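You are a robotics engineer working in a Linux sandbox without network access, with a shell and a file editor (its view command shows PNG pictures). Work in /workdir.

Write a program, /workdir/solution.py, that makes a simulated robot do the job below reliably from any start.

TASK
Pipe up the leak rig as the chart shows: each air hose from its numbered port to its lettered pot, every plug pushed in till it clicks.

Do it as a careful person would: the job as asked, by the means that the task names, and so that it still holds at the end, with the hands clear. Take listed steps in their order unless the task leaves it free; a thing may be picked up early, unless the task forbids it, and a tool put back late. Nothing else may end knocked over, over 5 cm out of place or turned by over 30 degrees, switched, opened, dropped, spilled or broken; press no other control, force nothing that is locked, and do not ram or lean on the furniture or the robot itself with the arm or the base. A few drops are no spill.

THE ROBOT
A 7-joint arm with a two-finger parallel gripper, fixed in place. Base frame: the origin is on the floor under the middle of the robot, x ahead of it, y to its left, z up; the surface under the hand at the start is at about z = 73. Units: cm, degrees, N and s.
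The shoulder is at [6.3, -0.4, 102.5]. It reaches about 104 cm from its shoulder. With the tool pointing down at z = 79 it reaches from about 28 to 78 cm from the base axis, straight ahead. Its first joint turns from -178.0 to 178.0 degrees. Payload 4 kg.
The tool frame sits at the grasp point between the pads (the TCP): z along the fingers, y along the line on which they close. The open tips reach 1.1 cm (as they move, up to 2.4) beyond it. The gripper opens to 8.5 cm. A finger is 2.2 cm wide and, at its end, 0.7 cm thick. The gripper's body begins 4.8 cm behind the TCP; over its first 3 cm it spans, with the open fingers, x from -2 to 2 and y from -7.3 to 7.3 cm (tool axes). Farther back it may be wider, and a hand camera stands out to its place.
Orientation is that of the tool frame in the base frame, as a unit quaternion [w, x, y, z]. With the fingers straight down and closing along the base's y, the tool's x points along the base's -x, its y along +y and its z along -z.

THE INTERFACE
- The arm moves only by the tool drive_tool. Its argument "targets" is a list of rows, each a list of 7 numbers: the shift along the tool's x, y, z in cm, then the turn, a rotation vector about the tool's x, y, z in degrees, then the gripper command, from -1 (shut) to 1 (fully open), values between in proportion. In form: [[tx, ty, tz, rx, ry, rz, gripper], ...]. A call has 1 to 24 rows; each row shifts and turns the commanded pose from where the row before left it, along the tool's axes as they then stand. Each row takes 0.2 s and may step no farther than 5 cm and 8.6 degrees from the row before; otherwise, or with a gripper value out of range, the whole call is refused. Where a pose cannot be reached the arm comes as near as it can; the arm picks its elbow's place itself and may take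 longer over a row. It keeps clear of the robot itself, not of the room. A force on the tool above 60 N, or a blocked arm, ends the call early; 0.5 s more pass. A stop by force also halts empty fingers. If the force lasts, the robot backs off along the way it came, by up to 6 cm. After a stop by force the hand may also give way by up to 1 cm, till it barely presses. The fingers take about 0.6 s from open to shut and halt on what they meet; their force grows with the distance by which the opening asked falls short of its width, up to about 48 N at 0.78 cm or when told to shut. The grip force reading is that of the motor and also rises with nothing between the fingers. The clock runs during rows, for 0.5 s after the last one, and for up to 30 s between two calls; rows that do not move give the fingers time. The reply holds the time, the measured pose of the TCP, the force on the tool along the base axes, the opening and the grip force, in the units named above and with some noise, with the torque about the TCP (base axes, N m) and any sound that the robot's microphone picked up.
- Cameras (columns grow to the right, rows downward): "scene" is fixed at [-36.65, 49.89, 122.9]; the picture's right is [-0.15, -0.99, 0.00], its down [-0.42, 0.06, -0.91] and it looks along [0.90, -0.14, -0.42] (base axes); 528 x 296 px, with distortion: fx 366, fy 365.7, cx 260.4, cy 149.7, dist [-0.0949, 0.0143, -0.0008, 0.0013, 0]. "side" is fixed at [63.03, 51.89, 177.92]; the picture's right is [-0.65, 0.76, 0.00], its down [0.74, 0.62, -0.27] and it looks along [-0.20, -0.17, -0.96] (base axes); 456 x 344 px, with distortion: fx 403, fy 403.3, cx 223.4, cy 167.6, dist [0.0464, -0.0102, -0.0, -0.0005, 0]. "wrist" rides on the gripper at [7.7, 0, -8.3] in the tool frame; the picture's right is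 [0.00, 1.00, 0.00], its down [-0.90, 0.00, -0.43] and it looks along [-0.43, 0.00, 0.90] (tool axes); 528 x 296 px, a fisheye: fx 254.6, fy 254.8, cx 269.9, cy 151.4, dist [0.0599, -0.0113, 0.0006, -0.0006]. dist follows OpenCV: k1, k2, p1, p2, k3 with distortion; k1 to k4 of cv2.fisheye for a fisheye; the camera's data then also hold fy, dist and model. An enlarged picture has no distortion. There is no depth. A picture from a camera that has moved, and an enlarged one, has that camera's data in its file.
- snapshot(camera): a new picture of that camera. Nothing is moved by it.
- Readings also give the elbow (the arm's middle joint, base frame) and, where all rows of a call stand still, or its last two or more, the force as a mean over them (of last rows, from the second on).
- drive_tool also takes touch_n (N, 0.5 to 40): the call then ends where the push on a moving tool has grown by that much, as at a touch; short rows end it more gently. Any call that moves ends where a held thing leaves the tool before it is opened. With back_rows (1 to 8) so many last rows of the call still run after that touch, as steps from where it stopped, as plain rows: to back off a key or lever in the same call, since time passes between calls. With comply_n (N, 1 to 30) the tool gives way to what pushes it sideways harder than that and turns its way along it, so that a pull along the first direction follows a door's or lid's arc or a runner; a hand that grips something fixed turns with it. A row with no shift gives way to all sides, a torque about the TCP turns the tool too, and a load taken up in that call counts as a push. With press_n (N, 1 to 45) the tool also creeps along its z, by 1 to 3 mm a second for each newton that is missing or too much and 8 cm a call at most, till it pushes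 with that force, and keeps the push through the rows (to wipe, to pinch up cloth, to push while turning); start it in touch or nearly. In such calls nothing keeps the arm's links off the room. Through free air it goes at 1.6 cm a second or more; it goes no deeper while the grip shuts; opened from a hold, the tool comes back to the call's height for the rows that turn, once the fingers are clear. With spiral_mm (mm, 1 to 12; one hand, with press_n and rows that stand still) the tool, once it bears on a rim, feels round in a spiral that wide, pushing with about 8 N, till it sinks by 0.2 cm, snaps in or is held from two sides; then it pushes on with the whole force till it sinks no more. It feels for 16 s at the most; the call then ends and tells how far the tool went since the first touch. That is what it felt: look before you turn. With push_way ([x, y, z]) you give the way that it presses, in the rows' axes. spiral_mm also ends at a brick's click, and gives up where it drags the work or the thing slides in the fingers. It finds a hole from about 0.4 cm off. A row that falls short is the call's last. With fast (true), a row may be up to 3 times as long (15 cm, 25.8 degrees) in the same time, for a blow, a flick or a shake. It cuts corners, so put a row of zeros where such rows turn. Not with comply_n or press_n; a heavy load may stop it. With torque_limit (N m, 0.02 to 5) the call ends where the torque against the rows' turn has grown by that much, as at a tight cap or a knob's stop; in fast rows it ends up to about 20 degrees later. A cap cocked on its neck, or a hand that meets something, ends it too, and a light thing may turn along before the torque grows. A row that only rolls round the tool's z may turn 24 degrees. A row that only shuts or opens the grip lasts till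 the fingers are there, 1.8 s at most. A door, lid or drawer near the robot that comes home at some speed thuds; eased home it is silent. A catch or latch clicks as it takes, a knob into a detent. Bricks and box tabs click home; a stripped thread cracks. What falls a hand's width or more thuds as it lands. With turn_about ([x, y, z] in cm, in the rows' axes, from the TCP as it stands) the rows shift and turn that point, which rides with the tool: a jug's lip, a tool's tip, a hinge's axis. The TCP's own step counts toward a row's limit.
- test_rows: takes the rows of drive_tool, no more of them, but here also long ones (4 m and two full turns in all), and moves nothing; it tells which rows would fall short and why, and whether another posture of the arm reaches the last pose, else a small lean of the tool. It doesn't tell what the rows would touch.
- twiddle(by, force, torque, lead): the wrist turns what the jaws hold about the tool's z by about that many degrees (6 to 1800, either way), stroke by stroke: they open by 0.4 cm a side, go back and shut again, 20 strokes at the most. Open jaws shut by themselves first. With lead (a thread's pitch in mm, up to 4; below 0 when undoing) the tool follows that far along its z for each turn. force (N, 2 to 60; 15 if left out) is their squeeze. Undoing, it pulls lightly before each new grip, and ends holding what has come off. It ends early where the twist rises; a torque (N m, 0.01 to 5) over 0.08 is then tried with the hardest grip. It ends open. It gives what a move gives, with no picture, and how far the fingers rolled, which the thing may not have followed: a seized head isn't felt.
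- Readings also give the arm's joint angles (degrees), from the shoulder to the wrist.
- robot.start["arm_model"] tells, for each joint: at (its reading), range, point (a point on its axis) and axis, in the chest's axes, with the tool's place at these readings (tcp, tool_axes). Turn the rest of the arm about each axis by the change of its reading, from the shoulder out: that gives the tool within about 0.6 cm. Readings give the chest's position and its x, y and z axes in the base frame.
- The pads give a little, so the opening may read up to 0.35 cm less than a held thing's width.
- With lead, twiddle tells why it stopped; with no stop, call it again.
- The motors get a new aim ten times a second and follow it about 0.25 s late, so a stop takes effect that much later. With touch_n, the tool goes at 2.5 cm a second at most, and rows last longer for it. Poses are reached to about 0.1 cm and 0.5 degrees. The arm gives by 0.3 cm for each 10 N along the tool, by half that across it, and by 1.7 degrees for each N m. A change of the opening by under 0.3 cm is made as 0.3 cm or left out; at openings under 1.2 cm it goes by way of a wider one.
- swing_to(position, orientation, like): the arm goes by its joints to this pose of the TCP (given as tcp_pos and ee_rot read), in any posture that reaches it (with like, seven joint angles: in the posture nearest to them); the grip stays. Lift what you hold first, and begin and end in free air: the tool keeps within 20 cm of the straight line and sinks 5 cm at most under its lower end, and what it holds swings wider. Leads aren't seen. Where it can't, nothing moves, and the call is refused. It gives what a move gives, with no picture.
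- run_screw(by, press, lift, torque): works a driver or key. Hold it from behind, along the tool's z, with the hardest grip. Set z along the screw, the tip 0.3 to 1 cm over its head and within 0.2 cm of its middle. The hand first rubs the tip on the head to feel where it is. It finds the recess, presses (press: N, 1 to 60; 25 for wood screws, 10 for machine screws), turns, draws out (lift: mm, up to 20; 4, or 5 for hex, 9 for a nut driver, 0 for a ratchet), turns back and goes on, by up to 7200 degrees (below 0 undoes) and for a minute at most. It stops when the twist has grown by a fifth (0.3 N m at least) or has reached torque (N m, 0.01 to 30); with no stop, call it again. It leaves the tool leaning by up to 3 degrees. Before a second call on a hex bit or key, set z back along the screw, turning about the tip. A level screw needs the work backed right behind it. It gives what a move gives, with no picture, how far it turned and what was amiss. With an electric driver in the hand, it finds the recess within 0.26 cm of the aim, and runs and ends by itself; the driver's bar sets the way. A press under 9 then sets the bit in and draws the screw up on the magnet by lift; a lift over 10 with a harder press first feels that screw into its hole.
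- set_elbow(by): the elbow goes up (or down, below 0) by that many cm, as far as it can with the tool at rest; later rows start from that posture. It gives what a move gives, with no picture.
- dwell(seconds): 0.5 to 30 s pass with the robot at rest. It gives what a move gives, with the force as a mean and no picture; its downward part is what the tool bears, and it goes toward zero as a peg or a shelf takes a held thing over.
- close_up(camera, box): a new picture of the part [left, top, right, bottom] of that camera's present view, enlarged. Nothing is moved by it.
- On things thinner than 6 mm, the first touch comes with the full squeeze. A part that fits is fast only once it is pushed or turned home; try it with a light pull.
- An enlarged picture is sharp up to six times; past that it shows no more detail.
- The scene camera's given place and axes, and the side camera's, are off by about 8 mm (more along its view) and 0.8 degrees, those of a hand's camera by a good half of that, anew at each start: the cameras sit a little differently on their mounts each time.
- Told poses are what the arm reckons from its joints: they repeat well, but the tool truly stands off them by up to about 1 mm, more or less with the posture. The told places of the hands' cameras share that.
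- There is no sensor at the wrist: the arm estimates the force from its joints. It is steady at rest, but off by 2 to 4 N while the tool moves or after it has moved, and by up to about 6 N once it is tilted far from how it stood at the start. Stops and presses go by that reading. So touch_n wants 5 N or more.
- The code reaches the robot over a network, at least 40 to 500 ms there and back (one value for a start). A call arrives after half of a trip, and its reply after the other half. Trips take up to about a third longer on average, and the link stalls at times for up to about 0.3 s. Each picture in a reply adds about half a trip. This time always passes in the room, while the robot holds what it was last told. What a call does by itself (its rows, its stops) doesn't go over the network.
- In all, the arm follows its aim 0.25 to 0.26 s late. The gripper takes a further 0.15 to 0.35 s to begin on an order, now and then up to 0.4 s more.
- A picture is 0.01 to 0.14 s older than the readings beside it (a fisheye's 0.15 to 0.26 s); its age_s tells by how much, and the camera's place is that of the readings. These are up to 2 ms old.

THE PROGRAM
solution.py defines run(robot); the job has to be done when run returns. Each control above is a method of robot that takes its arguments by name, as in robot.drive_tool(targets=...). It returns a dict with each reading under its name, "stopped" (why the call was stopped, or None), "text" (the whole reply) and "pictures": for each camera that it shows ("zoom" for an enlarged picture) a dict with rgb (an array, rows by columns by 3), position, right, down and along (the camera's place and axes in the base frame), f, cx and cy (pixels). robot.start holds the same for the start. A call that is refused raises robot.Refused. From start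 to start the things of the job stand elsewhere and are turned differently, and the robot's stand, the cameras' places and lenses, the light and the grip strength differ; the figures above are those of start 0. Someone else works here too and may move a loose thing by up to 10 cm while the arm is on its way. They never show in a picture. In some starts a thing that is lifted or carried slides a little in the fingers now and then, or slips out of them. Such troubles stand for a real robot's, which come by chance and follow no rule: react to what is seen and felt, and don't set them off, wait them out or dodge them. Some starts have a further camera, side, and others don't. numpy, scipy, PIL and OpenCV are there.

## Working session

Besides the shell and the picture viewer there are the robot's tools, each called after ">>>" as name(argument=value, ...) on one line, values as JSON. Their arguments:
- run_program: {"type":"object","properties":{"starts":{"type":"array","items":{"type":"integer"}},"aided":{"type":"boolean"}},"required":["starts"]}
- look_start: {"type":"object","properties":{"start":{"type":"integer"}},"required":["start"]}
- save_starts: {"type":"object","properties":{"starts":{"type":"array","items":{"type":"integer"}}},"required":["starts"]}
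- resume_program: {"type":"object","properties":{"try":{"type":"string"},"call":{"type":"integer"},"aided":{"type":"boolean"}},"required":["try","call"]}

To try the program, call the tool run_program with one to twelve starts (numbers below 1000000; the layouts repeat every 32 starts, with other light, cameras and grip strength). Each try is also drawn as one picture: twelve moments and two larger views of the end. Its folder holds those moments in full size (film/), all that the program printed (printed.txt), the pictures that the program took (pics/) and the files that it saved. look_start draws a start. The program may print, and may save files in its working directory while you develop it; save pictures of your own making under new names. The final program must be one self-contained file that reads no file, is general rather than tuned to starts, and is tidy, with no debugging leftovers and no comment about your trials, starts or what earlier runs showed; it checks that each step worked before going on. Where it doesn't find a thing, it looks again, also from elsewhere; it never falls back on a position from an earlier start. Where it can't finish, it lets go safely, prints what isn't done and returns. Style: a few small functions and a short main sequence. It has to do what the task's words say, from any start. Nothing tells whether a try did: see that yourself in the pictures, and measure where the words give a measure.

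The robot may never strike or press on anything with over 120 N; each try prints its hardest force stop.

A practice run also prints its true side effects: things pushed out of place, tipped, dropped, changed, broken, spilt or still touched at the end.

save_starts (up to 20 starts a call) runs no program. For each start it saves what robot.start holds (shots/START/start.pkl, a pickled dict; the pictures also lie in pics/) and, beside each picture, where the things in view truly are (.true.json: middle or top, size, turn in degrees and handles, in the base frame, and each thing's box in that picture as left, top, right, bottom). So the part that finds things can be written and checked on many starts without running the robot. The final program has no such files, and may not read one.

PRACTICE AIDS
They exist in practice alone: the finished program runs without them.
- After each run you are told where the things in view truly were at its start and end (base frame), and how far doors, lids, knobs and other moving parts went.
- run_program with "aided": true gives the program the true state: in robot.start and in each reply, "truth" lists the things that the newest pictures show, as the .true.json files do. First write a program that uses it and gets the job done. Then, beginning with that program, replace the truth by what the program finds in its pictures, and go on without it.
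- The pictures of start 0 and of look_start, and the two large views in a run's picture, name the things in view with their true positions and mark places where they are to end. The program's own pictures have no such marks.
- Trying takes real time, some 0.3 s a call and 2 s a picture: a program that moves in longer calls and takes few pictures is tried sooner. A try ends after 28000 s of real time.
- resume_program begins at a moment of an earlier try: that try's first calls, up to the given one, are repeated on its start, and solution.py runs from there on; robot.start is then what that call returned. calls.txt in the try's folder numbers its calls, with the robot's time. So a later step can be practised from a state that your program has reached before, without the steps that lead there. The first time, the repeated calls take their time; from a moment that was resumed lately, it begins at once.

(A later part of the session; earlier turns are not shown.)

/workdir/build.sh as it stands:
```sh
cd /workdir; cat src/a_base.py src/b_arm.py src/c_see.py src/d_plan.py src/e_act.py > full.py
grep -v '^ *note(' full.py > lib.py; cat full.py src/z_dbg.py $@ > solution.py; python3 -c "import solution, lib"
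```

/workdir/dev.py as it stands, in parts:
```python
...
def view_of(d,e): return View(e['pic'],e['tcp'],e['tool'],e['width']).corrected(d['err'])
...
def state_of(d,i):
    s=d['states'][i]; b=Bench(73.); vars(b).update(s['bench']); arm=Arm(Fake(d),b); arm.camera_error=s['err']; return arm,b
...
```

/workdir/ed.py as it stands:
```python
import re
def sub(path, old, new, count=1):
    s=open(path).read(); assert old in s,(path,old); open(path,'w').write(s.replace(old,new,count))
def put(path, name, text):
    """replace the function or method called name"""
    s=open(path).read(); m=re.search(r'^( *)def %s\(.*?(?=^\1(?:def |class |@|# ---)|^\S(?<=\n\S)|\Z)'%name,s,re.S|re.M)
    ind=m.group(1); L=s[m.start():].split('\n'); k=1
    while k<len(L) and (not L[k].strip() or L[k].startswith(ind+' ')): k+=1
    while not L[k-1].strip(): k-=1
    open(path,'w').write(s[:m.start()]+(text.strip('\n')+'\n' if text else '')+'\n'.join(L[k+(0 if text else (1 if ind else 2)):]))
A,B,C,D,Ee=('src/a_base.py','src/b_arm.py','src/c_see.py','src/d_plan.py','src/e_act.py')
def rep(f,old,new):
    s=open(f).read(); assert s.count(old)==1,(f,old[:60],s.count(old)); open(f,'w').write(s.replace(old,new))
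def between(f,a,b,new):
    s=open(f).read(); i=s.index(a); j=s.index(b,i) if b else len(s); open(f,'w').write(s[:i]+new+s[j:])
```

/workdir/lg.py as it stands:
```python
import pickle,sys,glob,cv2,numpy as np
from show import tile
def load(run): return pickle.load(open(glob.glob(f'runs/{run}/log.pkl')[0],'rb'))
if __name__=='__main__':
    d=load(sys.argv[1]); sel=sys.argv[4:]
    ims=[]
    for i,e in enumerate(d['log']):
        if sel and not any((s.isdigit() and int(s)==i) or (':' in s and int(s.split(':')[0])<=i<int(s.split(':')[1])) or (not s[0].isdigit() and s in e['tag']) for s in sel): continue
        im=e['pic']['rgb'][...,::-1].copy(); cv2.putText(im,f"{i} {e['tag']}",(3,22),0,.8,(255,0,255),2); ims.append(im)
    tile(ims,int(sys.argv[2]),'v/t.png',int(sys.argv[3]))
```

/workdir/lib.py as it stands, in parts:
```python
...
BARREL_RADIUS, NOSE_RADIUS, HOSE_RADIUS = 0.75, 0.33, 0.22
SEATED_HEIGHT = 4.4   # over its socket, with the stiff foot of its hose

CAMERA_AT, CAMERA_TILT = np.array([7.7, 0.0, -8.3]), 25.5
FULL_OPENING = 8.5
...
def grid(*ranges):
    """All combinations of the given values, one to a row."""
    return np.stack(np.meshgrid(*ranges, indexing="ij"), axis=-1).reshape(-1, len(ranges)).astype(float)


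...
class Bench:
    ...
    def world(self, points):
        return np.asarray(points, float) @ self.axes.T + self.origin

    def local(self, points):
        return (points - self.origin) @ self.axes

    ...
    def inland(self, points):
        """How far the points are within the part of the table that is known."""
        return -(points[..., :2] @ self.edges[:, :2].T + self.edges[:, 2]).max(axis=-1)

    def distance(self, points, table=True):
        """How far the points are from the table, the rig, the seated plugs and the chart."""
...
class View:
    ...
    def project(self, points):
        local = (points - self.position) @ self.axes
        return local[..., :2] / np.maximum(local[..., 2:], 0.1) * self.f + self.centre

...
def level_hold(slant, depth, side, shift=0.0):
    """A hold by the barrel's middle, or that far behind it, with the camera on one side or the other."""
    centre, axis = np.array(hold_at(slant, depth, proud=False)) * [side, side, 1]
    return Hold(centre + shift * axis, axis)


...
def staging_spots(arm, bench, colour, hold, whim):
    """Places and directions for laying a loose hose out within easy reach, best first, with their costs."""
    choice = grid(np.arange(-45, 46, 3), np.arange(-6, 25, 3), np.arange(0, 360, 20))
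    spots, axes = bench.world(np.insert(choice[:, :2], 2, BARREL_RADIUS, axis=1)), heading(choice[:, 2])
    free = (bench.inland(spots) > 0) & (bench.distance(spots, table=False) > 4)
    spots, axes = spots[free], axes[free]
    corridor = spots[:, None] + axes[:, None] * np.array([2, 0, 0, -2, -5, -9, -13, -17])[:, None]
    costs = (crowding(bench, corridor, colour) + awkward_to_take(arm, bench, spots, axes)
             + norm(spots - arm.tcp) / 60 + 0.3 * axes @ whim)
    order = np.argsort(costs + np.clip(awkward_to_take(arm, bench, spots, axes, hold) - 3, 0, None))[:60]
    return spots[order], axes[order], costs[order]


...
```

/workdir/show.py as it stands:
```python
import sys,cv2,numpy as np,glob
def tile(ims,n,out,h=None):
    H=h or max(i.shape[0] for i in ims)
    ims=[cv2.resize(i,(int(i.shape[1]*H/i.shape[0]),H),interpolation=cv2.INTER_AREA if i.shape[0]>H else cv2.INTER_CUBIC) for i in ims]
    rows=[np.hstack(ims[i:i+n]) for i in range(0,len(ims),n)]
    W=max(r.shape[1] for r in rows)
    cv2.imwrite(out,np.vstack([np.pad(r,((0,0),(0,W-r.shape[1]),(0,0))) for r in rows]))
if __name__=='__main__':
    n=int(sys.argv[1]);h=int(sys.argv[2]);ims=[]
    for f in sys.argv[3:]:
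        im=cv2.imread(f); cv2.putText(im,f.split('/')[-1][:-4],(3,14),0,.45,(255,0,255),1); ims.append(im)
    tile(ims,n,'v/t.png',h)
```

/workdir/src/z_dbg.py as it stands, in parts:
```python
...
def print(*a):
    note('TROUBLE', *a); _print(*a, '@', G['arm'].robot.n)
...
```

```bash
cd /workdir && cat src/e_act.py src/z_dbg.py; cat e.sh d.sh
```

```text
# ---------------------------------------------------------------- handling

def look_at_plug(arm, plug):
    """A plug near the fingers as the camera shows it now; only a plain sight may change its tilt."""
    view = arm.picture_at(plug.centre, 4.0)

    def fit(shift, angle, nod):
        start = plug._replace(centre=plug.centre + shift * plug.axis, axis=turn(angle * arm.tool[:, 1]) @ plug.axis)
        return fit_plug([view], start, 1.0, (0.3, 0.12, 0.06), nod)
    seen = fit(0, 0, 0.7)
    if seen.quality < 0.95:
        seen = fit(0, 0, 3.0)
    if seen.quality < 0.7:
        other = max((fit(*start, 1.0) for start in ((1.2, 0), (-1.2, 0), (0, 25), (0, -25))), key=lambda p: p.quality)
        seen = other if other.quality > seen.quality + 0.25 else seen
    note("  look", (seen.centre - plug.centre) @ arm.tool, (seen.axis - plug.axis) @ arm.tool, seen.quality.round(2), true_offset(seen))
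    return seen


def close_in(arm, bench, grasp, plug, by_way_of):
    """Bring the open fingers round the plug, from that far out."""
    tool = tool_holding(grasp.hold, plug.axis, -grasp.tool[:, 2])
    tcp = plug.centre - tool @ grasp.hold.centre
    tcp = tcp + UP * np.clip(0.02 - hand_room(bench, tcp, tool, grasp.opening)[0], 0, 0.3)
    if by_way_of:
        arm.line(tcp + by_way_of * grasp.out, tool, grasp.opening, still=2, touch_n=12)
    arm.line(tcp, tool, touch_n=9)
    note("  short", (arm.tcp - tcp) @ tool, arm.force)
    if norm(arm.tcp - tcp) > 0.6:
        raise Trouble("the fingers met something before they were round the plug")


def come_near(arm, bench, grasp):
    """Bring the half-open hand to 4 cm from the grasp."""
    bench.tried.append(grasp.plug.centre)
    tcp = grasp.plug.centre - grasp.tool @ grasp.hold.centre
    places = tcp + 4 * grasp.out + np.outer([7, 0], unit(grasp.out + UP))
    far, near = arm.chain.refine(np.tile(grasp.q, (2, 1)), places, grasp.tool, pull=0.02, steps=12)[0]
    arm.grip(3.6)
    arm.travel(far)
    arm.swing(near)


def shut_on(arm, radius):
    arm.grip(0)
    if abs(arm.width - 2 * radius) > 0.28:
        raise Trouble(f"the fingers closed to {arm.width} cm instead of {2 * radius}")
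    arm.gripped = arm.width


def lift(arm, bench, colour):
    if not arm.line(arm.chain.within_reach(arm.tcp + 4 * way_up(arm.tool), arm.tool), arm.tool, touch_n=30):
        raise Trouble("the hose could not be lifted")
    bench.hoses.pop(colour, None)
    bench.unclicked.pop(colour, None)
    arm.trail = [arm.q]


def pick(arm, bench, grasp):
    """Take the plug, following it by eye as the hand comes near, and lift it a little."""
    come_near(arm, bench, grasp)
    plug = look_at_plug(arm, grasp.plug)
    if plug.quality < 0.25 or norm(plug.centre - grasp.plug.centre) > 1.2:
        raise Trouble("the plug is no longer where it was seen")
    close_in(arm, bench, grasp, plug, 2.5)
    for _ in range(2):
        seen = look_at_plug(arm, plug)
        if seen.quality < 0.4 or norm((seen.centre - plug.centre) @ arm.tool * [1, 0.4, 1]) < 0.3:
            break
        plug = seen
        close_in(arm, bench, grasp, plug, 0)
    shut_on(arm, BARREL_RADIUS)
    hold = hold_of(arm, plug)
    lift(arm, bench, plug.colour)
    return look_at_hold(arm, plug.colour, hold)


def pinch(arm, bench, grasp):
    """Take a bare stretch of a hose and lift it a little."""
    come_near(arm, bench, grasp)
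    close_in(arm, bench, grasp, grasp.plug, 2.5)
    shut_on(arm, HOSE_RADIUS)
    lift(arm, bench, grasp.plug.colour)
    return grasp.hold


def hold_of(arm, plug):
    """A gripped plug's pose in the tool frame; the pads keep it midway between them."""
    return Hold((plug.centre - arm.tcp) @ arm.tool * [1, 0, 1], unit(plug.axis @ arm.tool * [1, 0, 1]))


def look_at_hold(arm, colour, hold):
    """The plug's pose in the fingers now; the less plainly it shows, the more the last one counts."""
    seen = look_at_plug(arm, Plug(colour, arm.tcp + arm.tool @ hold.centre, arm.tool @ hold.axis, 0))
    if not arm.holding():
        raise Trouble("the plug slipped out of the fingers")
    centre, axis = hold + ramp(seen.quality, 0.1, 0.7) * (np.array(hold_of(arm, seen)) - hold)
    return Hold(centre, unit(axis))


def hang_and_trail(arm, bench, hold, landing, target, goal):
    """Lift a loose hose clear, lower it till its far plug lies at the landing, and draw it out to the target."""
    start = arm.tcp + arm.tool @ hold.centre
    beneath = np.linspace(start, landing, 12) * [1, 1, 0] + (bench.origin[2] + 3) * UP
    level = bench.origin[2] + (41 if bench.distance(beneath[2:], table=False).min() < 1.5 else 29)
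    inward = 5 * unit((bench.origin - start) * [1, 1, 0])
    places = [start + 9 * UP, [*(start + inward)[:2], level], [*(start + landing)[:2] / 2, level],
              [*landing[:2], level], landing + 19 * UP, 0.9 * landing + 0.1 * target + 10 * UP,
              0.4 * landing + 0.6 * target + 6 * UP, target]
    arm.carry(hold, np.array(places), (0, 0.25, 0.65, 1, 1, 1, 1, 1), goal)


def arch_over(arm, hold, anchor, target, goal, slack=1.0):
    """Take a hose that is fast at the anchor over to the target, lower the less slack there is."""
    start = arm.tcp + arm.tool @ hold.centre
    places = [anchor + (end - anchor) * [share, share, 0] + rise * slack * UP
              for end, share, rise in ((start, 0.8, 7), (start, 0.45, 16), (target, 0.45, 18), (target, 0.9, 11))]
    arm.carry(hold, np.array([*places, target]), (0.1, 0.45, 0.85, 1, 1), goal)


def let_go(arm, opening=3.0):
    """Take the load off, open the fingers, and draw the hand back and up."""
    arm.trail = []
    arm.line(arm.tcp, arm.tool)
    arm.grip(max(opening, arm.opening))
    for back, up in ((3, 1.5), (2, 8)):
        if not arm.line(arm.chain.within_reach(arm.tcp - back * arm.tool[:, 2] + up * UP, arm.tool), touch_n=12):
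            arm.line(arm.chain.within_reach(arm.tcp - 6 * arm.tool[:, 2], arm.tool), touch_n=12)


def put_back(arm):
    """After a step that failed: take a plug that is still held back the way it came, set it down and let go."""
    if arm.trail and arm.holding():
        arm.line(arm.tcp + 2 * UP, arm.tool, touch_n=20)
        with suppress(Trouble):
            for posture in reversed(arm.trail):
                arm.swing(posture)
        arm.line(arm.tcp - UP * max(0, arm.room(arm.q[None])[0]), touch_n=8)
    let_go(arm)


def lay_down(arm, bench, colour, hold, anchor, whim, reach=22):
    """Lay what is held on the table, where the plug can be taken at a slant."""
    if anchor:
        ways, costs = (np.repeat(values[:12], 9, axis=0) for values in trailing_ways(arm, bench, colour, anchor, whim))
        spots, axes = far_end_of(bench, anchor, ways, reach), heading(bearing(ways) + np.tile(range(-60, 61, 15), 12))
        costs = costs + np.sum(4 * (ways - axes) * ways, axis=1) - axes @ whim
    else:
        spots, axes, costs = staging_spots(arm, bench, colour, hold, whim)
    tool = tool_holding(hold, axes, UP)
    tcp = spots - tool @ hold.centre
    room = hand_room(bench, tcp + 1.5 * UP, tool, 2.6)[0]
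    best = arm.best_posture(tcp + 4 * UP, tool, np.where(room > 0, 3 * costs, np.inf), margin=None)
    if best is None:
        raise Trouble("there is no place to lay the plug down")
    i, goal, _ = best
    note("  lay at", bench.local(spots[i]), axes[i] @ bench.axes, costs[i], goal)
    if anchor:
        arch_over(arm, hold, bench.socket(anchor), spots[i] + 4 * UP, goal, slack=reach / 22)
    else:
        hang_and_trail(arm, bench, hold, spots[i] - 17 * axes[i], spots[i] + 4 * UP, goal)
    arm.line(tcp[i] + UP * max(0, 1.6 - room[i]), tool[i], touch_n=8)
    bench.last_seen[colour] = spots[i]
    let_go(arm, 2.6)


def push(arm, hold, mouth, lean, at_rest, limit):
    """Push straight down, giving way sideways, up to a click or that force; return how deep the nose is."""
    tool = tool_holding(hold, -UP, lean)
    for _ in range(25):
        force, depth = arm.force - at_rest, (mouth - arm.tcp - arm.tool @ tip_of(hold))[2]
        note("   ", depth.round(2), force.round(1), arm.heard, arm.width)
        if "snap" in arm.heard or force[2] > limit or depth > 1.8:
            break
        step = 0.04 * force * [1, 1, 0] - UP * (0.2 if force[2] < 12 else 0.3)
        if not arm.line(arm.aim[0] + step, arm.aim[1] @ turn(turn_between(arm.tool, tool)), still=2):
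            break
    return depth


def feel_for_hole(arm, bench, hold, mouth, lean):
    """Try the nose on the socket, allowing for the plug to have turned; return its hold and the force at rest."""
    tries = product((0, 0.22, -0.22), (0, 6, -6, 12, -12))
    for aside, angle in sorted(tries, key=lambda offsets: np.hypot(40 * offsets[0], offsets[1])):
        guess = pivoted(hold, angle)
        tool = tool_holding(guess, -UP, lean)
        touching = mouth - tool @ tip_of(guess) + aside * tool[:, 1]
        if hand_room(bench, touching - 0.5 * UP, tool, 1.5)[0] < 0 or not arm.holding():
            continue
        arm.line(touching + 0.6 * UP, tool, touch_n=15)
        arm.line(arm.aim[0] - 0.45 * UP, still=3)
        at_rest = arm.force
        touch, depth = (push(arm, guess, mouth, lean, at_rest, limit) for limit in (2.5, 12))
        if touch > 0.72 and "snap" not in arm.heard:
            raise Trouble("the plug has shifted in the fingers")
        if depth > min(touch + 0.09, 0.55):
            return guess, at_rest
        arm.line(arm.tcp + 0.6 * UP, tool)
    raise Trouble("the plug did not find the hole")


def rock(arm, bench, hold, mouth, lean, at_rest):
    """If the nose jams in the hole, tilt the hand about it till it goes on; return the hold that this shows."""
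    for angle in (0, 5, -5, 10, -10, 0):
        guess = pivoted(hold, angle, about=TIP)
        tool = tool_holding(guess, -UP, lean)
        if hand_room(bench, mouth - tool @ tip_of(guess) - 0.5 * UP, tool, 1.5)[0] > 0:
            note("   rock", angle)
            arm.line(arm.aim[0] + (arm.aim[1] - tool) @ tip_of(guess), tool, still=2)
            if push(arm, guess, mouth, lean, at_rest, 18) > 0.58:
                break
    return guess


def push_on_shoulder(arm, hold, mouth, lean):
    """Push a plug that stands in its socket home from behind, with the fingertips shut on its tail."""
    axis = max(hold.axis, hold_at(50).axis, key=lambda axis: axis[2])
    behind = Hold(np.array([0.9, 0, 2.2]) - BACK * axis, axis)
    tool = tool_holding(behind, -UP, lean)
    arm.trail = []
    arm.line(arm.tcp, arm.tool)
    arm.grip(2.6)
    arm.line(mouth + (FRONT + 1.1) * UP - tool @ behind.centre, tool, touch_n=12)
    arm.grip(1.0)
    arm.line(arm.aim[0] - 0.2 * UP, still=3)
    at_rest = arm.force
    if push(arm, behind, mouth, lean, at_rest, 3) < 1:
        arm.grip(0)
        push(arm, behind, mouth, lean, at_rest, 46)


def click_home(arm, bench, colour, hold, socket, lean):
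    """Finish off a plug that stands in its socket between the fingers, and let go of it."""
    if "snap" not in arm.heard:
        push_on_shoulder(arm, hold, bench.socket(socket), lean)
    let_go(arm)
    if "snap" not in arm.heard:
        raise Trouble("the plug did not click")
    del bench.unclicked[colour]
    bench.seated[socket], bench.tried = colour, []


def seat(arm, bench, colour, hold, socket, lean):
    """Feel the held plug's nose into the socket and push it in till it clicks."""
    hold, mouth, arm.heard = look_at_hold(arm, colour, hold), bench.socket(socket), ""
    if lead(hold) < 0.7:
        raise Trouble("the plug has slid too far back in the fingers")
    hold, at_rest = feel_for_hole(arm, bench, hold, mouth, lean)
    bench.unclicked[colour] = socket
    hold = rock(arm, bench, hold, mouth, lean, at_rest)
    if push(arm, hold, mouth, lean, at_rest, 43) < 0.55 and "snap" not in arm.heard:
        raise Trouble("the plug jammed in the socket's mouth")
    click_home(arm, bench, colour, hold, socket, lean)


def press_again(arm, bench, grasp, socket):
    """Come from the side of this grasp to a plug that was left short of its click, and push it home."""
    arm.heard = ""
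    come_near(arm, bench, grasp)
    close_in(arm, bench, grasp, grasp.plug, 2.5)
    click_home(arm, bench, grasp.plug.colour, grasp.hold, socket, -grasp.tool[:, 2])


def shift_hose(arm, bench, colour, plugs, anchor, whim, rival):
    """Lay the hose out better, by a plug or by the hose itself, unless the rival grasp will do; tell whether it was."""
    to_beat = rival.cost if rival else np.inf
    fetch = best_grasp(arm, bench, plugs, moving_holds(), whim) if to_beat > 11 else None
    to_beat = min(to_beat, fetch.cost + 9 if fetch else np.inf)
    ends = [plug.centre for plug in plugs] or [bench.last_seen[colour]]
    drag = best_pinch(arm, bench, colour, ends, whim) if to_beat > 15 else None
    note("  fetch", show(fetch), "drag", show(drag))
    if drag and drag.cost + 13 < to_beat:
        lay_down(arm, bench, colour, pinch(arm, bench, drag), anchor, whim, reach=16)
    elif fetch and fetch.cost + 9 <= to_beat:
        lay_down(arm, bench, colour, pick(arm, bench, fetch), anchor, whim)
    elif rival:
        return False
    else:
        raise Trouble(f"the {colour} plug can't be reached")
    return True


def plug_in(arm, bench, colour, socket, anchor, go):
    """One go at putting a loose plug of this hose into the socket; it may only bring the plug within reach.

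    The more goes have failed, the more a changing whim sways the choices."""
    whim = heading(137.0 * go) * np.clip(go - 1, 0, 3)
    plugs = find_plugs(arm, bench, colour, anchor, swivel=(0, 40, -40)[go % 3])
    if not plugs and go < 2:
        raise Trouble("no loose plug shows")
    way = trailing_ways(arm, bench, colour, socket, whim)[0][0]
    far_end = bench.socket(anchor) if anchor else far_end_of(bench, socket, way)
    grasp = best_grasp(arm, bench, plugs, inserting_holds(arm, bench, socket, far_end, whim), whim)
    note(colour, socket, [(bench.local(p.centre), p.axis @ bench.axes, p.quality.round(2)) for p in plugs], show(grasp))
    if grasp and bench.unclicked.get(colour) == socket and go % 4 < 3:
        return press_again(arm, bench, grasp, socket)
    if shift_hose(arm, bench, colour, plugs, anchor, whim, grasp):
        return None
    hold = pick(arm, bench, grasp)
    insertion = best_insertion(arm, bench, hold, socket, far_end, whim)
    if not insertion:
        return lay_down(arm, bench, colour, hold, anchor, whim)
    note("  lean", insertion.lean @ bench.axes, "far end", bench.local(far_end), insertion.q.round(), insertion.cost.round(1))
    target = bench.socket(socket) + UP * (FRONT + 4)
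    if anchor:
        arch_over(arm, hold, far_end, target, insertion.q)
    else:
        hang_and_trail(arm, bench, hold, far_end, target, insertion.q)
        bench.last_seen[colour] = far_end
    return seat(arm, bench, colour, hold, socket, insertion.lean)


def connect(arm, bench, colour, sockets, goes):
    """Plug in both ends of a hose, with that many goes at each, and look the rig over."""
    for socket, other in (sockets, sockets[::-1]):
        for go in goes:
            if socket in bench.seated:
                break
            try:
                plug_in(arm, bench, colour, socket, other if other in bench.seated else None, go)
            except (Trouble, arm.robot.Refused) as trouble:
                print(f"{colour} hose, socket {socket}: {trouble}")
                put_back(arm)
            if colour not in bench.last_seen:
                return
    inspect_rig(arm, bench)


def look_round(arm, bench):
    """Find the rig, the chart and the hoses, and return the chart's routes."""
    for _ in range(3):
        try:
            find_rig(arm, bench)
            find_chart(arm, bench)
            measure_rig(arm, bench)
            routes = read_chart(arm, bench)
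            survey(arm, bench)
            return routes
        except Trouble as trouble:
            print(f"looking round: {trouble}")
    raise Trouble("the rig and its chart could not be made out")


def run(robot):
    bench = Bench(table=73.0)
    arm = Arm(robot, bench)
    try:
        hoses = hose_order(look_round(arm, bench))
        for goes, (colour, sockets) in product((range(8), range(8, 12), range(12, 15)), hoses):
            if not all(socket in bench.seated for socket in sockets):
                connect(arm, bench, colour, sockets, goes)
    except (Trouble, robot.Refused) as trouble:
        print(f"stopped: {trouble}")
        put_back(arm)
    missing = [socket for socket in SOCKETS if socket not in bench.seated]
    print(f"not done: no plug is home in {', '.join(missing)}" if missing else "all ten plugs are home")


# ---- development only
import pickle, time, sys, os, copy, traceback, base64, zlib
np.set_printoptions(precision=2, suppress=True, linewidth=200, legacy='1.25')
LOG, G, T0, STATES, RESUME, SHOTS = [], {}, time.time(), [], None, True
_print = print
def note(*a):
    with open('dbg.txt', 'a') as f: _print(*a, file=f)
def print(*a):
    note('TROUBLE', *a); _print(*a, '@', G['arm'].robot.n)
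def show(g): return g and (round(float(np.degrees(np.arctan2(*g.hold.axis[::2])))), g.opening, round(float(g.tool[2, 1]), 2), (g.out @ g.tool)[::2].round(1), round(float(g.out[2]), 1), round(float(g.cost), 1), g.q.round())
def true_offset(p):
    T = [t for t in G.get('truth') or [] if t.get('name') == 'hose plug']
    t = T and min(T, key=lambda t: norm(t['centre'] - p.centre))
    return T and f"true {(t['centre'] - p.centre) @ G['arm'].tool} tilt {t.get('tilt')} vs {np.degrees(np.arccos(abs(p.axis[2]))):.0f}"
class Spy:
    def __init__(s, robot): s.r, s.start, s.Refused, s.n = robot, robot.start, robot.Refused, 0
    def __getattr__(s, k):
        def call(**kw):
            try: r = getattr(s.r, k)(**kw)
            except s.Refused as e: note('   !! refused', k, str(e)[:30], G['arm'].q.round(), np.round(kw.get('like', 0))); raise
            s.n += 1
            if k == 'swing_to' and np.abs(np.array(r['joint angles']) - kw['like']).max() > 10: note('   !! other posture', np.round(kw['like']), np.round(r['joint angles']))
            if r.get('stopped'): note('   !!', k, r['stopped'], '@', s.n)
            if 'out of reach' in r.get('text', ''): note('   !! out of reach', r['joint angles'])
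            if r.get('heard'): note('   heard', r['heard'], '@', s.n)
            if k == 'close_up' and kw['camera'] == 'wrist':
                a = G['arm']; f = sys._getframe(1); G['truth'] = r.get('truth')
                while f.f_code.co_name in ('picture', 'picture_at', 'look', 'look_at_plug', 'views_of'): f = f.f_back
                LOG.append(dict(tag=f"{f.f_code.co_name}@{s.n}", pic=r['pictures']['zoom'], tcp=a.tcp, tool=a.tool, width=a.width, truth=r.get('truth'), q=a.q, seated=dict(a.bench.seated)))
            return r
        return call
def shot(tag, half=30):
    a = G['arm']; p = a.robot.start.get('pictures', {}).get('scene')
    if p is None or not SHOTS: return
    X = a.tcp * .5 + a.bench.world([0, 6, 6]) * .5; c = (X - p['position']) @ np.array([p['right'], p['down'], p['along']]).T
    u = c[:2] / c[2] * p['f'] + [p['cx'], p['cy']]; h = half * p['f'] / c[2]; H, W = p['rgb'].shape[:2]
    try: r = a.robot.close_up(camera='scene', box=[float(x) for x in (max(0, u[0] - h), max(0, u[1] - h * .6), min(W - 1, u[0] + h), min(H - 1, u[1] + h * .6))])
    except a.robot.Refused: return
    LOG.append(dict(tag=f"S-{tag}@{a.robot.n}", pic=r['pictures']['zoom'], truth=r.get('truth')))
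def save():
    a = G['arm']; b = a.bench
    pickle.dump(dict(log=LOG, origin=b.origin, axes=b.axes, chart=b.chart, err=a.camera_error, states=STATES, routes=G.get('routes'), start=a.robot.start), open('log.pkl', 'wb'))
def wrap(name, after=True):
    f = globals()[name]
    def g(*a, **k):
        if name == 'plug_in':
            A = G['arm']; note(f'== state {len(STATES)} call {A.robot.n} t={A.reply["time"]:.0f} real={time.time() - T0:.0f}')
            STATES.append(dict(call=A.robot.n, bench=copy.deepcopy(vars(A.bench)), err=A.camera_error, args=a[2:], opening=A.opening))
        try: return f(*a, **k)
        finally:
            if after: shot(name)
    globals()[name] = g
for _n in ('hang_and_trail', 'arch_over', 'let_go'): wrap(_n)
wrap('plug_in', False)
_init, _look_round, _run = Arm.__init__, look_round, run
def _i(s, *a): _init(s, *a); G['arm'] = s
Arm.__init__ = _i
def look_round(arm, bench):
    if RESUME:
        vars(bench).update(RESUME['bench']); arm.camera_error = RESUME['err']; G['routes'] = RESUME['routes']
    else: G['routes'] = _look_round(arm, bench)
    return G['routes']
def run(robot):
    spy = Spy(robot)
    if RESUME:
        pics = {k: dict(v, rgb=np.zeros(v['rgb'], np.uint8)) for k, v in RESUME['start']['pictures'].items()}
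        spy.start = {**RESUME['start'], **robot.start, 'pictures': pics}; spy.n = RESUME['call']
    try: _run(spy)
    except KeyError as e:
        if 'experiment' not in str(e): traceback.print_exc(file=sys.stdout)
    except Exception: traceback.print_exc(file=sys.stdout)
    finally:
        save(); _print('seated', ''.join(G['arm'].bench.seated), 'goes', len(STATES), 'real', round(time.time() - T0))
sh d.sh $1 | grep -v -e '^ look' -e '^ short' -e '^ home' -e '^ carry' -e '^tcp_pos' -e '^ee_rot' -e '^force' -e '^mean f' -e '^ft_t' -e '^grip_w' -e '^finger_f' -e 'fetch None drag None' | sed 's/; the commanded pose.*@/ @/' | cut -c1-190
for r in "$@"; do grep -v -e '^    -\?[0-9]' -e 'rock 0' -e 'carry shift \[0. 0. 0.' runs/$r/dbg.txt | sed 's/array(//g; s/\])/]/g; s/  */ /g; s/\[ /[/g' | cut -c1-230; done
```

```bash
cd /workdir && sh e.sh 030_start14 | head -150
```

```text
rig [42.38 43.84 73.1 -45.2 -0.11 0.01 0.33 0.23 -0.12 0.35] 69 0.008970613673164832 0.09120969934316855
== state 0 call 68 t=139 real=113
yellow D [([22.7 , -0.85, 0.7 ], [-0.94, -0.33, 0.01], 0.93), ([22.02, 0.79, 0.68], [-0.87, -0.5 , 0.01], 0.92)] (58, 3.4, 0.0, [0.5, -0.8], 1.0, 13.9, [16., 77., 0., 32., -21., 96., 141.])
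 fetch (-120, 3.4, 0.12, [0.5, -0.9], 1.0, 8.7, [43., 53., -0., 90., 51., 38., -98.]) drag None
 !! drive_tool stopped in row 2: the force on the tool changed by as much as was asked @ 89
TROUBLE yellow hose, socket D: the fingers met something before they were round the plug
== state 1 call 94 t=201 real=165
yellow D [([22.7 , -0.86, 0.71], [-0.94, -0.33, 0. ], 0.91), ([22.01, 0.76, 0.73], [-0.87, -0.5 , 0. ], 0.91)] (58, 3.4, 0.0, [0.5, -0.8], 1.0, 14.6, [16., 76., 0., 33., -21., 95., 141.])
 fetch (60, 3.4, 0.13, [0.5, -0.9], 1.0, 11.4, [14., 69., 0., 49., -24., 83., 149.]) drag None
 !! drive_tool stopped in row 2: the force on the tool changed by as much as was asked @ 113
TROUBLE yellow hose, socket D: the fingers met something before they were round the plug
== state 2 call 118 t=247 real=204
yellow D [([22.7 , -0.85, 0.65], [-0.94, -0.33, 0. ], 0.88), ([21.99, 0.76, 0.64], [-0.87, -0.5 , -0. ], 0.88)] (58, 3.4, 0.0, [0., -1.], 0.8, 19.5, [16., 77., 0., 33., -21., 95., 141.])
 fetch (60, 3.4, 0.13, [-0., -1.], 0.9, 15.5, [14., 70., 0., 46., -24., 84., 149.]) drag (90, 2.6, 0.0, [0., -1.], 1.0, 1.7, [23., 59., -0., 66., -0., 55., 129.])
 lay at [30. 3. 0.75] [1. 0.09 0. ] 3.162042028634293 [22.54 58.71 -0.01 56.39 0. 64.9 -62.54]
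 TRACK
== state 3 call 165 t=332 real=337
yellow D [([24.15, 17.51, 0.71], [0.39, 0.92, -0.01], 1.0), ([35.19, 3.38, 0.79], [1. , 0.08, 0.04], 1.0)] (42, 3.4, -0.0, [0.8, -0.6], 1.0, 3.1, [41., 66., 0., 75., 67., 55., -130.])
 lean [-0.57 -0.82 0. ] far end [26.36 4.65 0.75] [46. 49. -20. 88. 79. 44. 73.] 0.5
 TRACK
 rock 5
 heard snap @ 230
== state 4 call 235 t=441 real=497
TROUBLE yellow hose, socket 2: no loose plug shows
== state 5 call 264 t=498 real=544
TROUBLE yellow hose, socket 2: no loose plug shows
== state 6 call 290 t=548 real=585
yellow 2 [] None
 fetch None drag (70, 3.4, -0.23, [-0.1, -1. ], 1.0, 0.9, [32., 65., -0., 32., -12., 77., -39.])
 lay at [20.8 6.93 0.75] [0.93 -0.38 0. ] 7.778447632896507 [40.59 66.22 -0. 43.5 19.45 77.46 -113.55]
TROUBLE yellow hose, socket 2: the hose caught on something
== state 7 call 344 t=643 real=715
yellow 2 [] None
 fetch None drag (110, 3.4, -0.01, [0., -1.], 1.0, 2.0, [36., 64., -0., 49., -1., 66., 18.])
 lay at [20.8 6.93 0.75] [0.99 0.13 0. ] 7.371858224755366 [22.88 70.06 0. 33.68 -17.34 86.62 -57.76]
== state 8 call 394 t=741 real=832
yellow 2 [] None
 fetch None drag (70, 3.4, -0.13, [0.1, -1. ], 1.0, 2.2, [37., 65., -0., 35., -4., 72., -28.])
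 lay at [20.8 6.93 0.75] [0.8 -0.61 0. ] 7.225286290340318 [43.09 72.06 15.69 30.51 2.43 88.13 -119.62]
TROUBLE yellow hose, socket 2: the hose caught on something
== state 9 call 452 t=852 real=977
yellow 2 [([6.28, 9.22, 1.66], [-0.96, -0.28, -0.01], 0.99)] None
TROUBLE yellow hose, socket 2: the yellow plug can't be reached
== state 10 call 469 t=886 real=1005
yellow 2 [([6.27, 9.2 , 1.58], [-0.96, -0.28, -0.04], 1.0)] None
TROUBLE yellow hose, socket 2: the yellow plug can't be reached
== state 11 call 486 t=920 real=1031
yellow 2 [([6.33, 9.19, 1.56], [-0.96, -0.28, -0.03], 1.0)] None
TROUBLE yellow hose, socket 2: the yellow plug can't be reached
== state 12 call 513 t=974 real=1069
black 5 [([-25.36, 9.93, 0.62], [1. , -0.02, 0.02], 0.91), ([-25.28, 14.33, 0.61], [1. , -0.02, 0.04], 0.89)] None
 fetch (-105, 3.4, -0.0, [0.2, -1. ], 1.0, 2.0, [64., 73., -0., 33., -14., 69., 74.]) drag None
 lay at [24. 3. 0.75] [0.9 0.43 0. ] 4.254955139107227 [22.72 64.93 0. 44.1 -9.5 81.4 139.57]
 TRACK
== state 13 call 560 t=1049 real=1163
black 5 [([22.71, 2.67, 0.83], [0.94, 0.27, -0.19], 0.94), ([23.61, -5.88, 0.59], [1. , -0.03, 0.01], 0.87)] (50, 3.4, -0.0, [0.5, -0.9], 1.0, 2.6, [53., 56., 18., 85., 23., 34., -92.])
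 lean [-0.82 -0.58 0. ] far end [32.3 8.49 0.75] [68. 53. 0. 109. 91. 59. 21.] 1.0
 TRACK
 heard snap @ 623
== state 14 call 628 t=1156 real=1287
black C [([27.57, 6.16, 0.62], [0.6 , 0.8 , 0.01], 0.92)] None
 fetch (90, 3.4, -0.01, [0., -1.], 1.0, 5.2, [25., 64., -0., 52., -0., 63., -17.]) drag None
 !! drive_tool stopped in row 2: the held thing left the tool @ 652
TROUBLE black hose, socket C: the hose could not be lifted
== state 15 call 657 t=1209 real=1332
black C [([27.37, 6.18, 0.68], [0.55, 0.83, -0.02], 0.88)] (42, 3.4, -0.01, [-0., -1.], 0.7, 30.6, [33., 55., -0., 109., -30., -31., 11.])
 fetch (90, 2.6, -0.13, [-0., -1.], 1.0, 9.8, [22., 65., -0., 52., -8., 64., -7.]) drag (70, 2.6, -0.61, [0., -1.], 0.8, 4.2, [7., 55., 0., 93., -66., 42., 57.])
 lay at [26.76 6.18 0.75] [0.92 0.39 0. ] 3.068486314514138 [43.36 54.16 18.39 72.24 2.49 43.71 -57.96]
== state 16 call 707 t=1308 real=1444
black C [([27.84, 9.81, 0.72], [0.46, 0.88, -0.11], 0.91)] (35, 3.4, -0.01, [0.8, -0.7], 1.0, 1.8, [31., 57., -0., 104., -20., -30., 8.])
 lean [-0.9 -0.43 0. ] far end [12. 0. 4.05] [66. 60. -0. 52. 39. 69. 79.] 1.0
 heard snap @ 765
== state 17 call 782 t=1424 real=1581
red 1 [([-27.26, -3.94, 0.71], [0.99, 0.16, -0. ], 0.99), ([-27.93, 0.4 , 0.72], [0.99, 0.16, -0.01], 0.99)] (58, 3.4, -0.0, [0.5, -0.8], 1.0, 3.9, [90., 77., 0., 31., 25., 92., -130.])
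 lean [-0.57 -0.82 0. ] far end [-31.09 10.93 0.75] [90. 53. 0. 101. 84. 58. 31.] 1.6
 TRACK
 heard snap @ 846
== state 18 call 851 t=1533 real=1722
red B [([-16.8 , 5.53, 1.09], [-0.78, 0.49, -0.4 ], 0.99)] (58, 3.4, -0.01, [0.1, -1. ], 1.0, 4.5, [61., 59., -0., 65., -8., 51., 46.])
 lean [-0.9 -0.43 0. ] far end [-12. -0. 4.05] [77. 72. 0. 43. 58. 83. 65.] 3.0
 heard snap @ 907
== state 19 call 924 t=1641 real=1854
green A [([-20.53, 1.12, 0.7 ], [1. , 0.04, -0. ], 0.95), ([-20.71, 5.5 , 0.7 ], [1. , 0.04, -0.01], 0.95)] (58, 3.4, -0.0, [0.5, -0.9], 1.0, 4.9, [85., 80., 15., 24., 11., 94., -124.])
 lean [-0.26 -0.97 0. ] far end [-33.8 10.05 0.75] [75. 51. 0. 97. -68. -40. -145.] 2.5
 TRACK
 rock 5
 rock -5
 !! drive_tool stopped in row 3: the arm was blocked @ 1100
TROUBLE green hose, socket A: the plug did not click
== state 20 call 1122 t=1909 real=2216
 standing [-0.54 0.39 -0.4 ] [-0.21 0.08 -0.97] 0.0
 standing [-0.51 0.44 0.24] [-0.2 0.12 -0.97] 0.02
green A [([-12.82, 13.82, 6.71], [0.32, -0.95, -0. ], 0.93), ([-17.63, 12.76, 0.82], [-0.76, -0.63, -0.15], 0.86)] None
 fetch (-105, 3.4, -0.01, [0.3, -1. ], 1.0, 2.3, [58., 59., -0., 55., -2., 51., 6.]) drag None
 lay at [-30. -0. 0.75] [-1. -0.09 0. ] 2.6045735446922755 [82.63 71.95 0. 28.21 12.67 88.17 -123.96]
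 TRACK
== state 21 call 1203 t=2053 real=2377
green A [([-30.08, 0.25, 1. ], [-0.86, -0.4 , -0.32], 0.98), ([-29.82, -4.09, 0.7 ], [-1. , -0.08, -0.01], 0.97)] (35, 3.4, 0.0, [0.6, -0.8], 1.0, 1.2, [60., 71., 0., 47., -38., 72., 115.])
 lean [-0.08 -1. 0. ] far end [-34. 12.92 0.75] [65. 46. -0. 85. 44. 21. 117.] 1.7
 TRACK
 heard snap @ 1264
== state 22 call 1269 t=2152 real=2501
green 3 [([-17.09, 13.02, 1. ], [-0.84, -0.41, -0.36], 0.95)] None
 fetch (105, 2.6, 0.12, [-0.6, -0.8], 1.0, 2.3, [78., 74., -0., 40., 40., 68., 67.]) drag None
 lay at [-32.3 4.51 0.75] [-0.61 -0.8 0. ] 7.008681214930511 [91.59 67.92 -0.01 47.12 39.44 66.58 79.17]
== state 23 call 1311 t=2221 real=2585
green 3 [([-22.3 , 10.52, 1.05], [-0.45, -0.81, -0.37], 0.96)] (66, 3.4, 0.23, [0., -1.], 1.0, 3.6, [62., 69., -0., 43., -13., 61., 145.])
 lean [-0.7 -0.71 0. ] far end [-12. 13. 6.05] [81. 56. 0. 107. 90. 64. 19.] 1.5
 heard snap @ 1365
== state 24 call 1383 t=2337 real=2726
blue E [([29.29, 0.08, 0.73], [-1. , 0.09, -0.01], 1.0), ([30.51, 4.83, 0.73], [-0.99, 0.1 , 0.01], 1.0)] (50, 3.4, -0.0, [0.6, -0.8], 1.0, 3.3, [5., 80., 0., 30., -32., 95., 129.])
 lean [0.82 -0.57 0. ] far end [33.27 7.38 0.75] [18. 59. 0. 67. -59. 62. -65.] 6.1
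 TRACK
FORCED no click
TROUBLE blue hose, socket E: the plug did not click
== state 25 call 1468 t=2476 real=2966
 standing [-0.02 0.04 -0.25] [0.02 -0.02 -1. ] 0.42
blue E [([11.98, 13.04, 7.4 ], [0.02, -0.02, -1. ], 0.42)] (50, 2.6, 0.01, [-0., -1.], 0.7, 6.1, [18., 68., 0., 51., -52., 73., -66.])
 !! drive_tool stopped in row 3: the held thing left the tool @ 1493
 heard snap @ 1505
== state 26 call 1510 t=2553 real=3064
blue 4 [([18.2 , 7.72, 1.35], [0.77, -0.23, -0.59], 0.68)] (66, 3.4, 0.1, [0.4, -0.9], 0.8, 7.1, [28., 70., 0., 40., -12., 78., -82.])
 lean [0.43 -0.9 0. ] far end [12. 13. 6.05] [-5. 63. -33. 129. 42. -49. -152.] 3.1
 !! other posture [26. 47. -13. 59. 2. 63. -111.] [27. 54. -9. 49. -2. 73. -102.]
 !! swing_to the held thing left the tool @ 1594
 heard thud @ 1594
TROUBLE blue hose, socket 4: a swing was stopped: the held thing left the tool; the commanded pose is now the measured one
== state 27 call 1600 t=2716 real=3202
blue 4 [([17.48, 9.82, 1.21], [0.94, -0.05, -0.34], 0.96)] None
 fetch (-105, 3.4, 0.11, [0.6, -0.8], 1.0, 4.3, [18., 74., 0., 41., -36., 77., 125.]) drag None
 lay at [33.27 7.38 0.75] [0.87 -0.5 0. ] 5.7064513368965075 [14.05 68.14 -0.01 36.89 -15.06 75.7 94.79]
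== state 28 call 1643 t=2788 real=3289
blue 4 [([21.86, 10.65, 0.94], [0.9 , 0.38, -0.21], 0.98)] (58, 3.4, -0.0, [0.5, -0.8], 1.0, 5.0, [47., 62., 17., 63., 3., 47., -65.])
 lean [-0.26 -0.97 0. ] far end [12. 13. 6.05] [29. 54. -38. 132. -37. -72. -151.] 2.6
 heard snap @ 1695
== state 29 call 1715 t=2904 real=3465
yellow 2 [([4.65, 8.74, 1.55], [-0.96, -0.29, -0.05], 0.69)] None
 fetch (105, 2.0, 0.24, [-0.3, -1. ], 1.0, 30.2, [54., 53., -0., 83., 31., 31., 71.]) drag None
 lay at [25.09 2.07 0.75] [0.97 0.26 0. ] 6.732979783892931 [23.36 58.45 -0. 57.34 -4.56 67.42 -51.49]
 !! drive_tool stopped in row 3: the force on the tool changed by as much as was asked @ 1752
== state 30 call 1757 t=2977 real=3582
yellow 2 [([21.04, 2.13, 0.81], [0.81, -0.57, -0.13], 1.0)] (58, 3.4, 0.13, [0.4, -0.9], 1.0, 4.6, [40., 74., 0., 35., 18., 89., -121.])
 lean [0.43 -0.9 0. ] far end [6. 13. 6.05] [17. 57. -36. 132. 11. -53. -145.] 3.1
 rock 5
FORCED no click
TROUBLE yellow hose, socket 2: the plug did not click
== state 31 call 1847 t=3110 real=3765
 standing [-0. -0.02 -0.33] [0.04 -0.03 -1. ] 0.99
yellow 2 [([-6. , -0.02, 5.32], [0.04, -0.03, -1. ], 0.99)] (35, 3.4, -0.02, [-0., -1.], 0.8, 0.9, [25., 49., -42., 114., -67., -24., -89.])
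 !! drive_tool stopped in row 3: the force on the tool passed its limit at 60 N (the readings are from after the stop) @ 1883
```

View /workdir/start0/pics/000_scene.png

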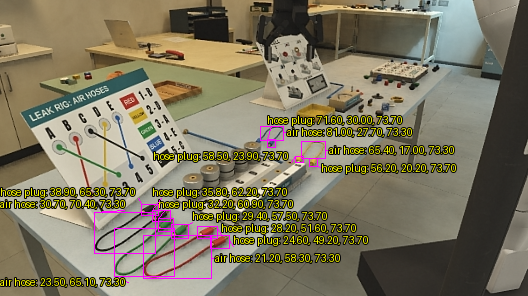

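```bash
cd /workdir && cat land.py track.py dev.py | head -120; ls runs | tail -20; ls shots | head -50; nproc; free -g
```

```text
import re,sys,glob,numpy as np
from lib import SOCKETS
rows={}
for f in sorted(sum([glob.glob(f'runs/{p}*/dbg.txt') for p in sys.argv[1:]],[])):
    T=open(f).read().replace('array(','').split('== state')[1:]
    for a,b in zip(T,T[1:]):
        ha,hb=[re.search(r'^(red|yellow|green|blue|black) (.) \[(.*)',x,re.M) for x in (a,b)]
        m=re.search(r'far end \[([^\]]*)\]',a)
        if not(ha and hb and m) or 'heard snap' not in a or ha[1]!=hb[1] or ha[2]==hb[2]: continue
        far=np.array(m[1].split(),float); S=SOCKETS[ha[2]]
        p=re.findall(r'\[([^\[\]]*)\]',hb[3])
        if not hb[3].startswith('('): rows.setdefault(ha[1]+ha[2],[]).append('none'); continue
        c,ax=[np.array(x.split(','),float) for x in p[:2]]; w=(far-S)[:2]/22; n=np.array([-w[1],w[0]])
        rows.setdefault(ha[1]+ha[2],[]).append(f"{np.degrees(np.arctan2(w[1],w[0])):.0f}:({(c-S)[:2]@w:.0f},{(c-S)[:2]@n:.0f})a{np.degrees(np.arctan2(ax[:2]@n,ax[:2]@w)):.0f}")
for k,v in rows.items(): print(k,' '.join(v))
from dev import *
for r in sys.argv[1:]:
    d=load(r); b=bench_of(d); L=d['log']; times={int(l.split()[0]):float(l.split()[1]) for l in open(f'runs/{r}/calls.txt')}
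    for i,e in enumerate(L):
        if not e['tag'].startswith('S-hang'): continue
        P=[np.array(t['centre']) for t in e['truth'] if t['name']=='hose plug']
        k=int(np.argmax([p[2]*(abs(b.local(p)[2]-7)>.6) for p in P]))
        if len(P)%2 or b.local(P[k])[2]<8.5: continue
        far=P[k^1]; n0=int(e['tag'].split('@')[1]); out=f"{b.local(P[k]).round()}"
        for x in L[i:i+7]:
            Q=[t for t in x['truth'] or [] if t['name']=='hose plug' and norm(np.array(t['centre'])-P[k])>5 and t['centre'][2]<77]
            if not Q: continue
            q=min(Q,key=lambda t:norm(t['centre']-far)); 
            if norm(q['centre']-far)>12: continue
            far=np.array(q['centre']); n=int(x['tag'].split('@')[1])
            out+=f" | {x['tag'][:6]} {times[n]-times[n0]:.0f}s {norm((far-P[k])[:2]):.0f} t{q['tilt']}"
        print(out)
from lib import *
from lg import load
from show import tile
import glob,sys,time
np.set_printoptions(precision=2,suppress=True,linewidth=170)
def bench_of(d):
    b=Bench(73.); b.origin,b.axes,b.chart,b.found=d['origin'],d['axes'],d['chart'],True; return b
def view_of(d,e): return View(e['pic'],e['tcp'],e['tool'],e['width']).corrected(d['err'])
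def draw(v,plugs,b=None):
    im=np.ascontiguousarray(v.rgb[...,::-1].astype(np.uint8))
    if b is not None:
        for x,y in v.project(b.soft()).astype(int):
            if 0<=x<im.shape[1] and 0<=y<im.shape[0]: im[y,x]=(255,0,255)
    Y,X=np.mgrid[:im.shape[0],:im.shape[1]]; R=v.ray(np.stack([X,Y],-1).reshape(-1,2).astype(float))
    for p in plugs:
        for m,c in zip(silhouette(v.position,R,p.centre,p.axis,.01),((255,255,0),(255,255,255))):
            cv2.drawContours(im,cv2.findContours((m>.5).reshape(X.shape).astype(np.uint8),cv2.RETR_LIST,cv2.CHAIN_APPROX_NONE)[0],-1,c,1)
    cv2.drawContours(im,cv2.findContours(1-v.clear,cv2.RETR_LIST,cv2.CHAIN_APPROX_NONE)[0],-1,(0,255,0),1)
    return im
class Fake:
    Refused=KeyError
    def __init__(s,d): s.start=d['start']
def state_of(d,i):
    s=d['states'][i]; b=Bench(73.); vars(b).update(s['bench']); arm=Arm(Fake(d),b); arm.camera_error=s['err']; return arm,b
def scan_views(d,i):
    c=d['states'][i]['call']; L=[e for e in d['log'] if e['tag'].startswith('scan') and int(e['tag'].split('@')[1])>c][:3]
    return L,[view_of(d,e) for e in L]
def cloud(b,path='v/c.png',plugs=()):
    S=11; im=np.full((S*(45+28),S*110,3),235,np.uint8); col=dict(red=(0,0,220),yellow=(0,190,220),green=(0,160,0),blue=(220,60,0),black=(0,0,0))
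    top=lambda p:(int((p[0]+55)*S),int((33-p[1])*S)); side=lambda p:(int((p[0]+55)*S),int((72-p[2])*S))
    for n,s in SOCKETS.items(): cv2.circle(im,top(s),8,(120,120,120),1); cv2.circle(im,side(s),5,(120,120,120),1)
    if b.chart is not None:
        a,c=[b.local(b.chart[0]+k*21*b.chart[1][:,0]) for k in(-1,1)]; cv2.line(im,top(a),top(c),(120,120,0),2)
    for c,P in b.hoses.items():
        for p in b.local(P): cv2.circle(im,top(p),1,col[c],-1); cv2.circle(im,side(p),1,col[c],-1)
    for p in plugs: cv2.line(im,top(b.local(p.centre-2.3*p.axis)),top(b.local(p.centre+2.3*p.axis)),(255,0,255),1)
    cv2.imwrite(path,im)
026_start14
026_start2
026_start21
026_start3
026_start5
026_start9
027_start2
028_start14
028_start2
028_start9
029_start14
029_start2
029_start5
029_start9
030_start1
030_start10
030_start14
030_start3
030_start5
030_start9
0
1
10
11
12
13
14
15
16
17
18
19
2
20
21
22
23
24
25
26
27
28
29
3
30
31
4
5
6
7
8
9
2
               total        used        free      shared  buff/cache   available
Mem:               3           0           3           0           0           3
Swap:              0           0           0
```

```bash
cd /workdir && cp -r src old/src_030 && python3 - <<'E'
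from ed import *
rep(D,"""    free = (bench.inland(spots) > 0) & (bench.distance(spots, table=False) > 4)
""","""    free = ((bench.inland(spots) > 0) & (bench.inland(spots - TRAIL * axes) > 5)
            & (bench.distance(spots, table=False) > 4))
""")
rep(D,"[2, 0, 0, -2, -5, -9, -13, -17]","[2, 0, 0, -2, -5, -9, -13, -TRAIL]")
rep(Ee,"spots[i] - 17 * axes[i]","spots[i] - TRAIL * axes[i]")
rep(A,"""SEATED_HEIGHT = 4.4   # over its socket, with the stiff foot of its hose
""","""SEATED_HEIGHT = 4.4   # over its socket, with the stiff foot of its hose
TRAIL = 17.0   # how far a loose hose is drawn over the table to lay it out
""")
E
sh build.sh; awk 'length>120{print FILENAME": "FNR": "$0}' lib.py; python3 -m pyflakes lib.py 2>&1 | head; python3 -m pycodestyle --max-line-length=120 lib.py 2>&1 | head -3
cat > chk_stage.py <<'E'
from dev import *
for r in sys.argv[1:]:
    d=load(r)
    for i,s in enumerate(d['states']):
        if s['args'][2] is None and s['args'][3]==0:
            arm,b=state_of(d,i); c=s['args'][0]
            sp,ax,co=staging_spots(arm,b,c,level_hold(90,.6,1),np.zeros(3))
            print(r,i,c,b.local(sp[0]).round(),(ax[0]@b.axes).round(1),co[0].round(1),b.local(sp[0]-TRAIL*ax[0]).round(), len(sp))
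E
python3 chk_stage.py 030_start1 030_start3 030_start14
```

```text
lib.py: 688:         view = arm.look(origin + axes @ [-2, 15, 0], axes @ [side, 0, -1] - slope * UP, distance, 28, bearing(axes[:, 1]))
lib.py: 729:         self.seen = [view.sample(cv2.GaussianBlur(view.paint[name], (0, 0), blur), points) for name in (colour, "brass")]
lib.py: 919:     first = ((2 * last + bench.socket(anchor)) / 3 + 2 * UP, 18) if anchor else (last, 13 + 3 * min(len(bench.tried), 3))
lib.py: 1047:     own = own[(norm(across(own - plug.centre, plug.axis)) > 1.25) | (np.abs((own - plug.centre) @ plug.axis + 0.5) > 3.2)]
python3.13: No module named pyflakes
python3.13: No module named pycodestyle
030_start1 0 yellow [33.  9.  1.] [0.7 0.7 0. ] 1.4 [21. -3.  1.] 60
030_start1 2 black [33.  9.  1.] [0.7 0.7 0. ] 1.4 [21. -3.  1.] 60
030_start1 5 red [33.  9.  1.] [0.7 0.7 0. ] 1.4 [21. -3.  1.] 60
030_start1 8 green [-36.  15.   1.] [-0.6  0.8  0. ] 1.4 [-26.   1.   1.] 60
030_start1 10 blue [-36.  12.   1.] [-0.8  0.6  0. ] 0.7 [-22.   2.   1.] 60
030_start3 0 yellow [36. -6.  1.] [ 1.  -0.3  0. ] 0.9 [20. -2.  1.] 60
030_start3 2 black [36. -6.  1.] [ 1.  -0.3  0. ] 0.9 [20. -2.  1.] 60
030_start3 4 red [36.  0.  1.] [1.  0.1 0. ] 1.2 [19. -2.  1.] 60
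030_start3 6 green [36.  0.  1.] [1.  0.1 0. ] 1.2 [19. -2.  1.] 60
030_start3 12 blue [36.  0.  1.] [1.  0.1 0. ] 1.2 [19. -2.  1.] 60
030_start14 0 yellow [30.  3.  1.] [1.  0.1 0. ] 3.6 [13.  1.  1.] 60
030_start14 12 black [24.  3.  1.] [1.  0.1 0. ] 4.2 [7. 1. 1.] 60
030_start14 17 red [30.  3.  1.] [1.  0.1 0. ] 5.2 [13.  1.  1.] 60
030_start14 19 green [-30.  -0.   1.] [-1.  -0.1  0. ] 4.0 [-13.   2.   1.] 60
030_start14 24 blue [-30.  -0.   1.] [-1.  -0.1  0. ] 2.6 [-13.   2.   1.] 60
```

```bash
cd /workdir && cat > chk_edge.py <<'E'
from dev import *
ims=[]
for r in sys.argv[1:]:
    d=load(r); arm,b=state_of(d,0)
    L=[e for e in d['log'] if e['tag'].startswith('scan')][:6]
    for e in (L[1],L[4]):
        v=view_of(d,e); im=np.ascontiguousarray(v.rgb[...,::-1].astype(np.uint8))
        g=b.world(grid(np.arange(-60,60,.25),np.arange(-20,40,.25),(0,))); inl=b.inland(g)
        for lev,c in ((0,(0,0,255)),(5,(0,255,0))):
            for x,y in v.project(g[abs(inl-lev)<.13]).astype(int):
                if 0<=x<im.shape[1] and 0<=y<im.shape[0]: cv2.circle(im,(x,y),1,c,-1)
        ims.append(cv2.resize(im,(400,400)))
cv2.imwrite('v/edge.png',np.vstack([np.hstack(ims[0::2]),np.hstack(ims[1::2])]))
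E
python3 chk_edge.py 030_start1 030_start3 030_start14 030_start9
```

```text
(no output)
```

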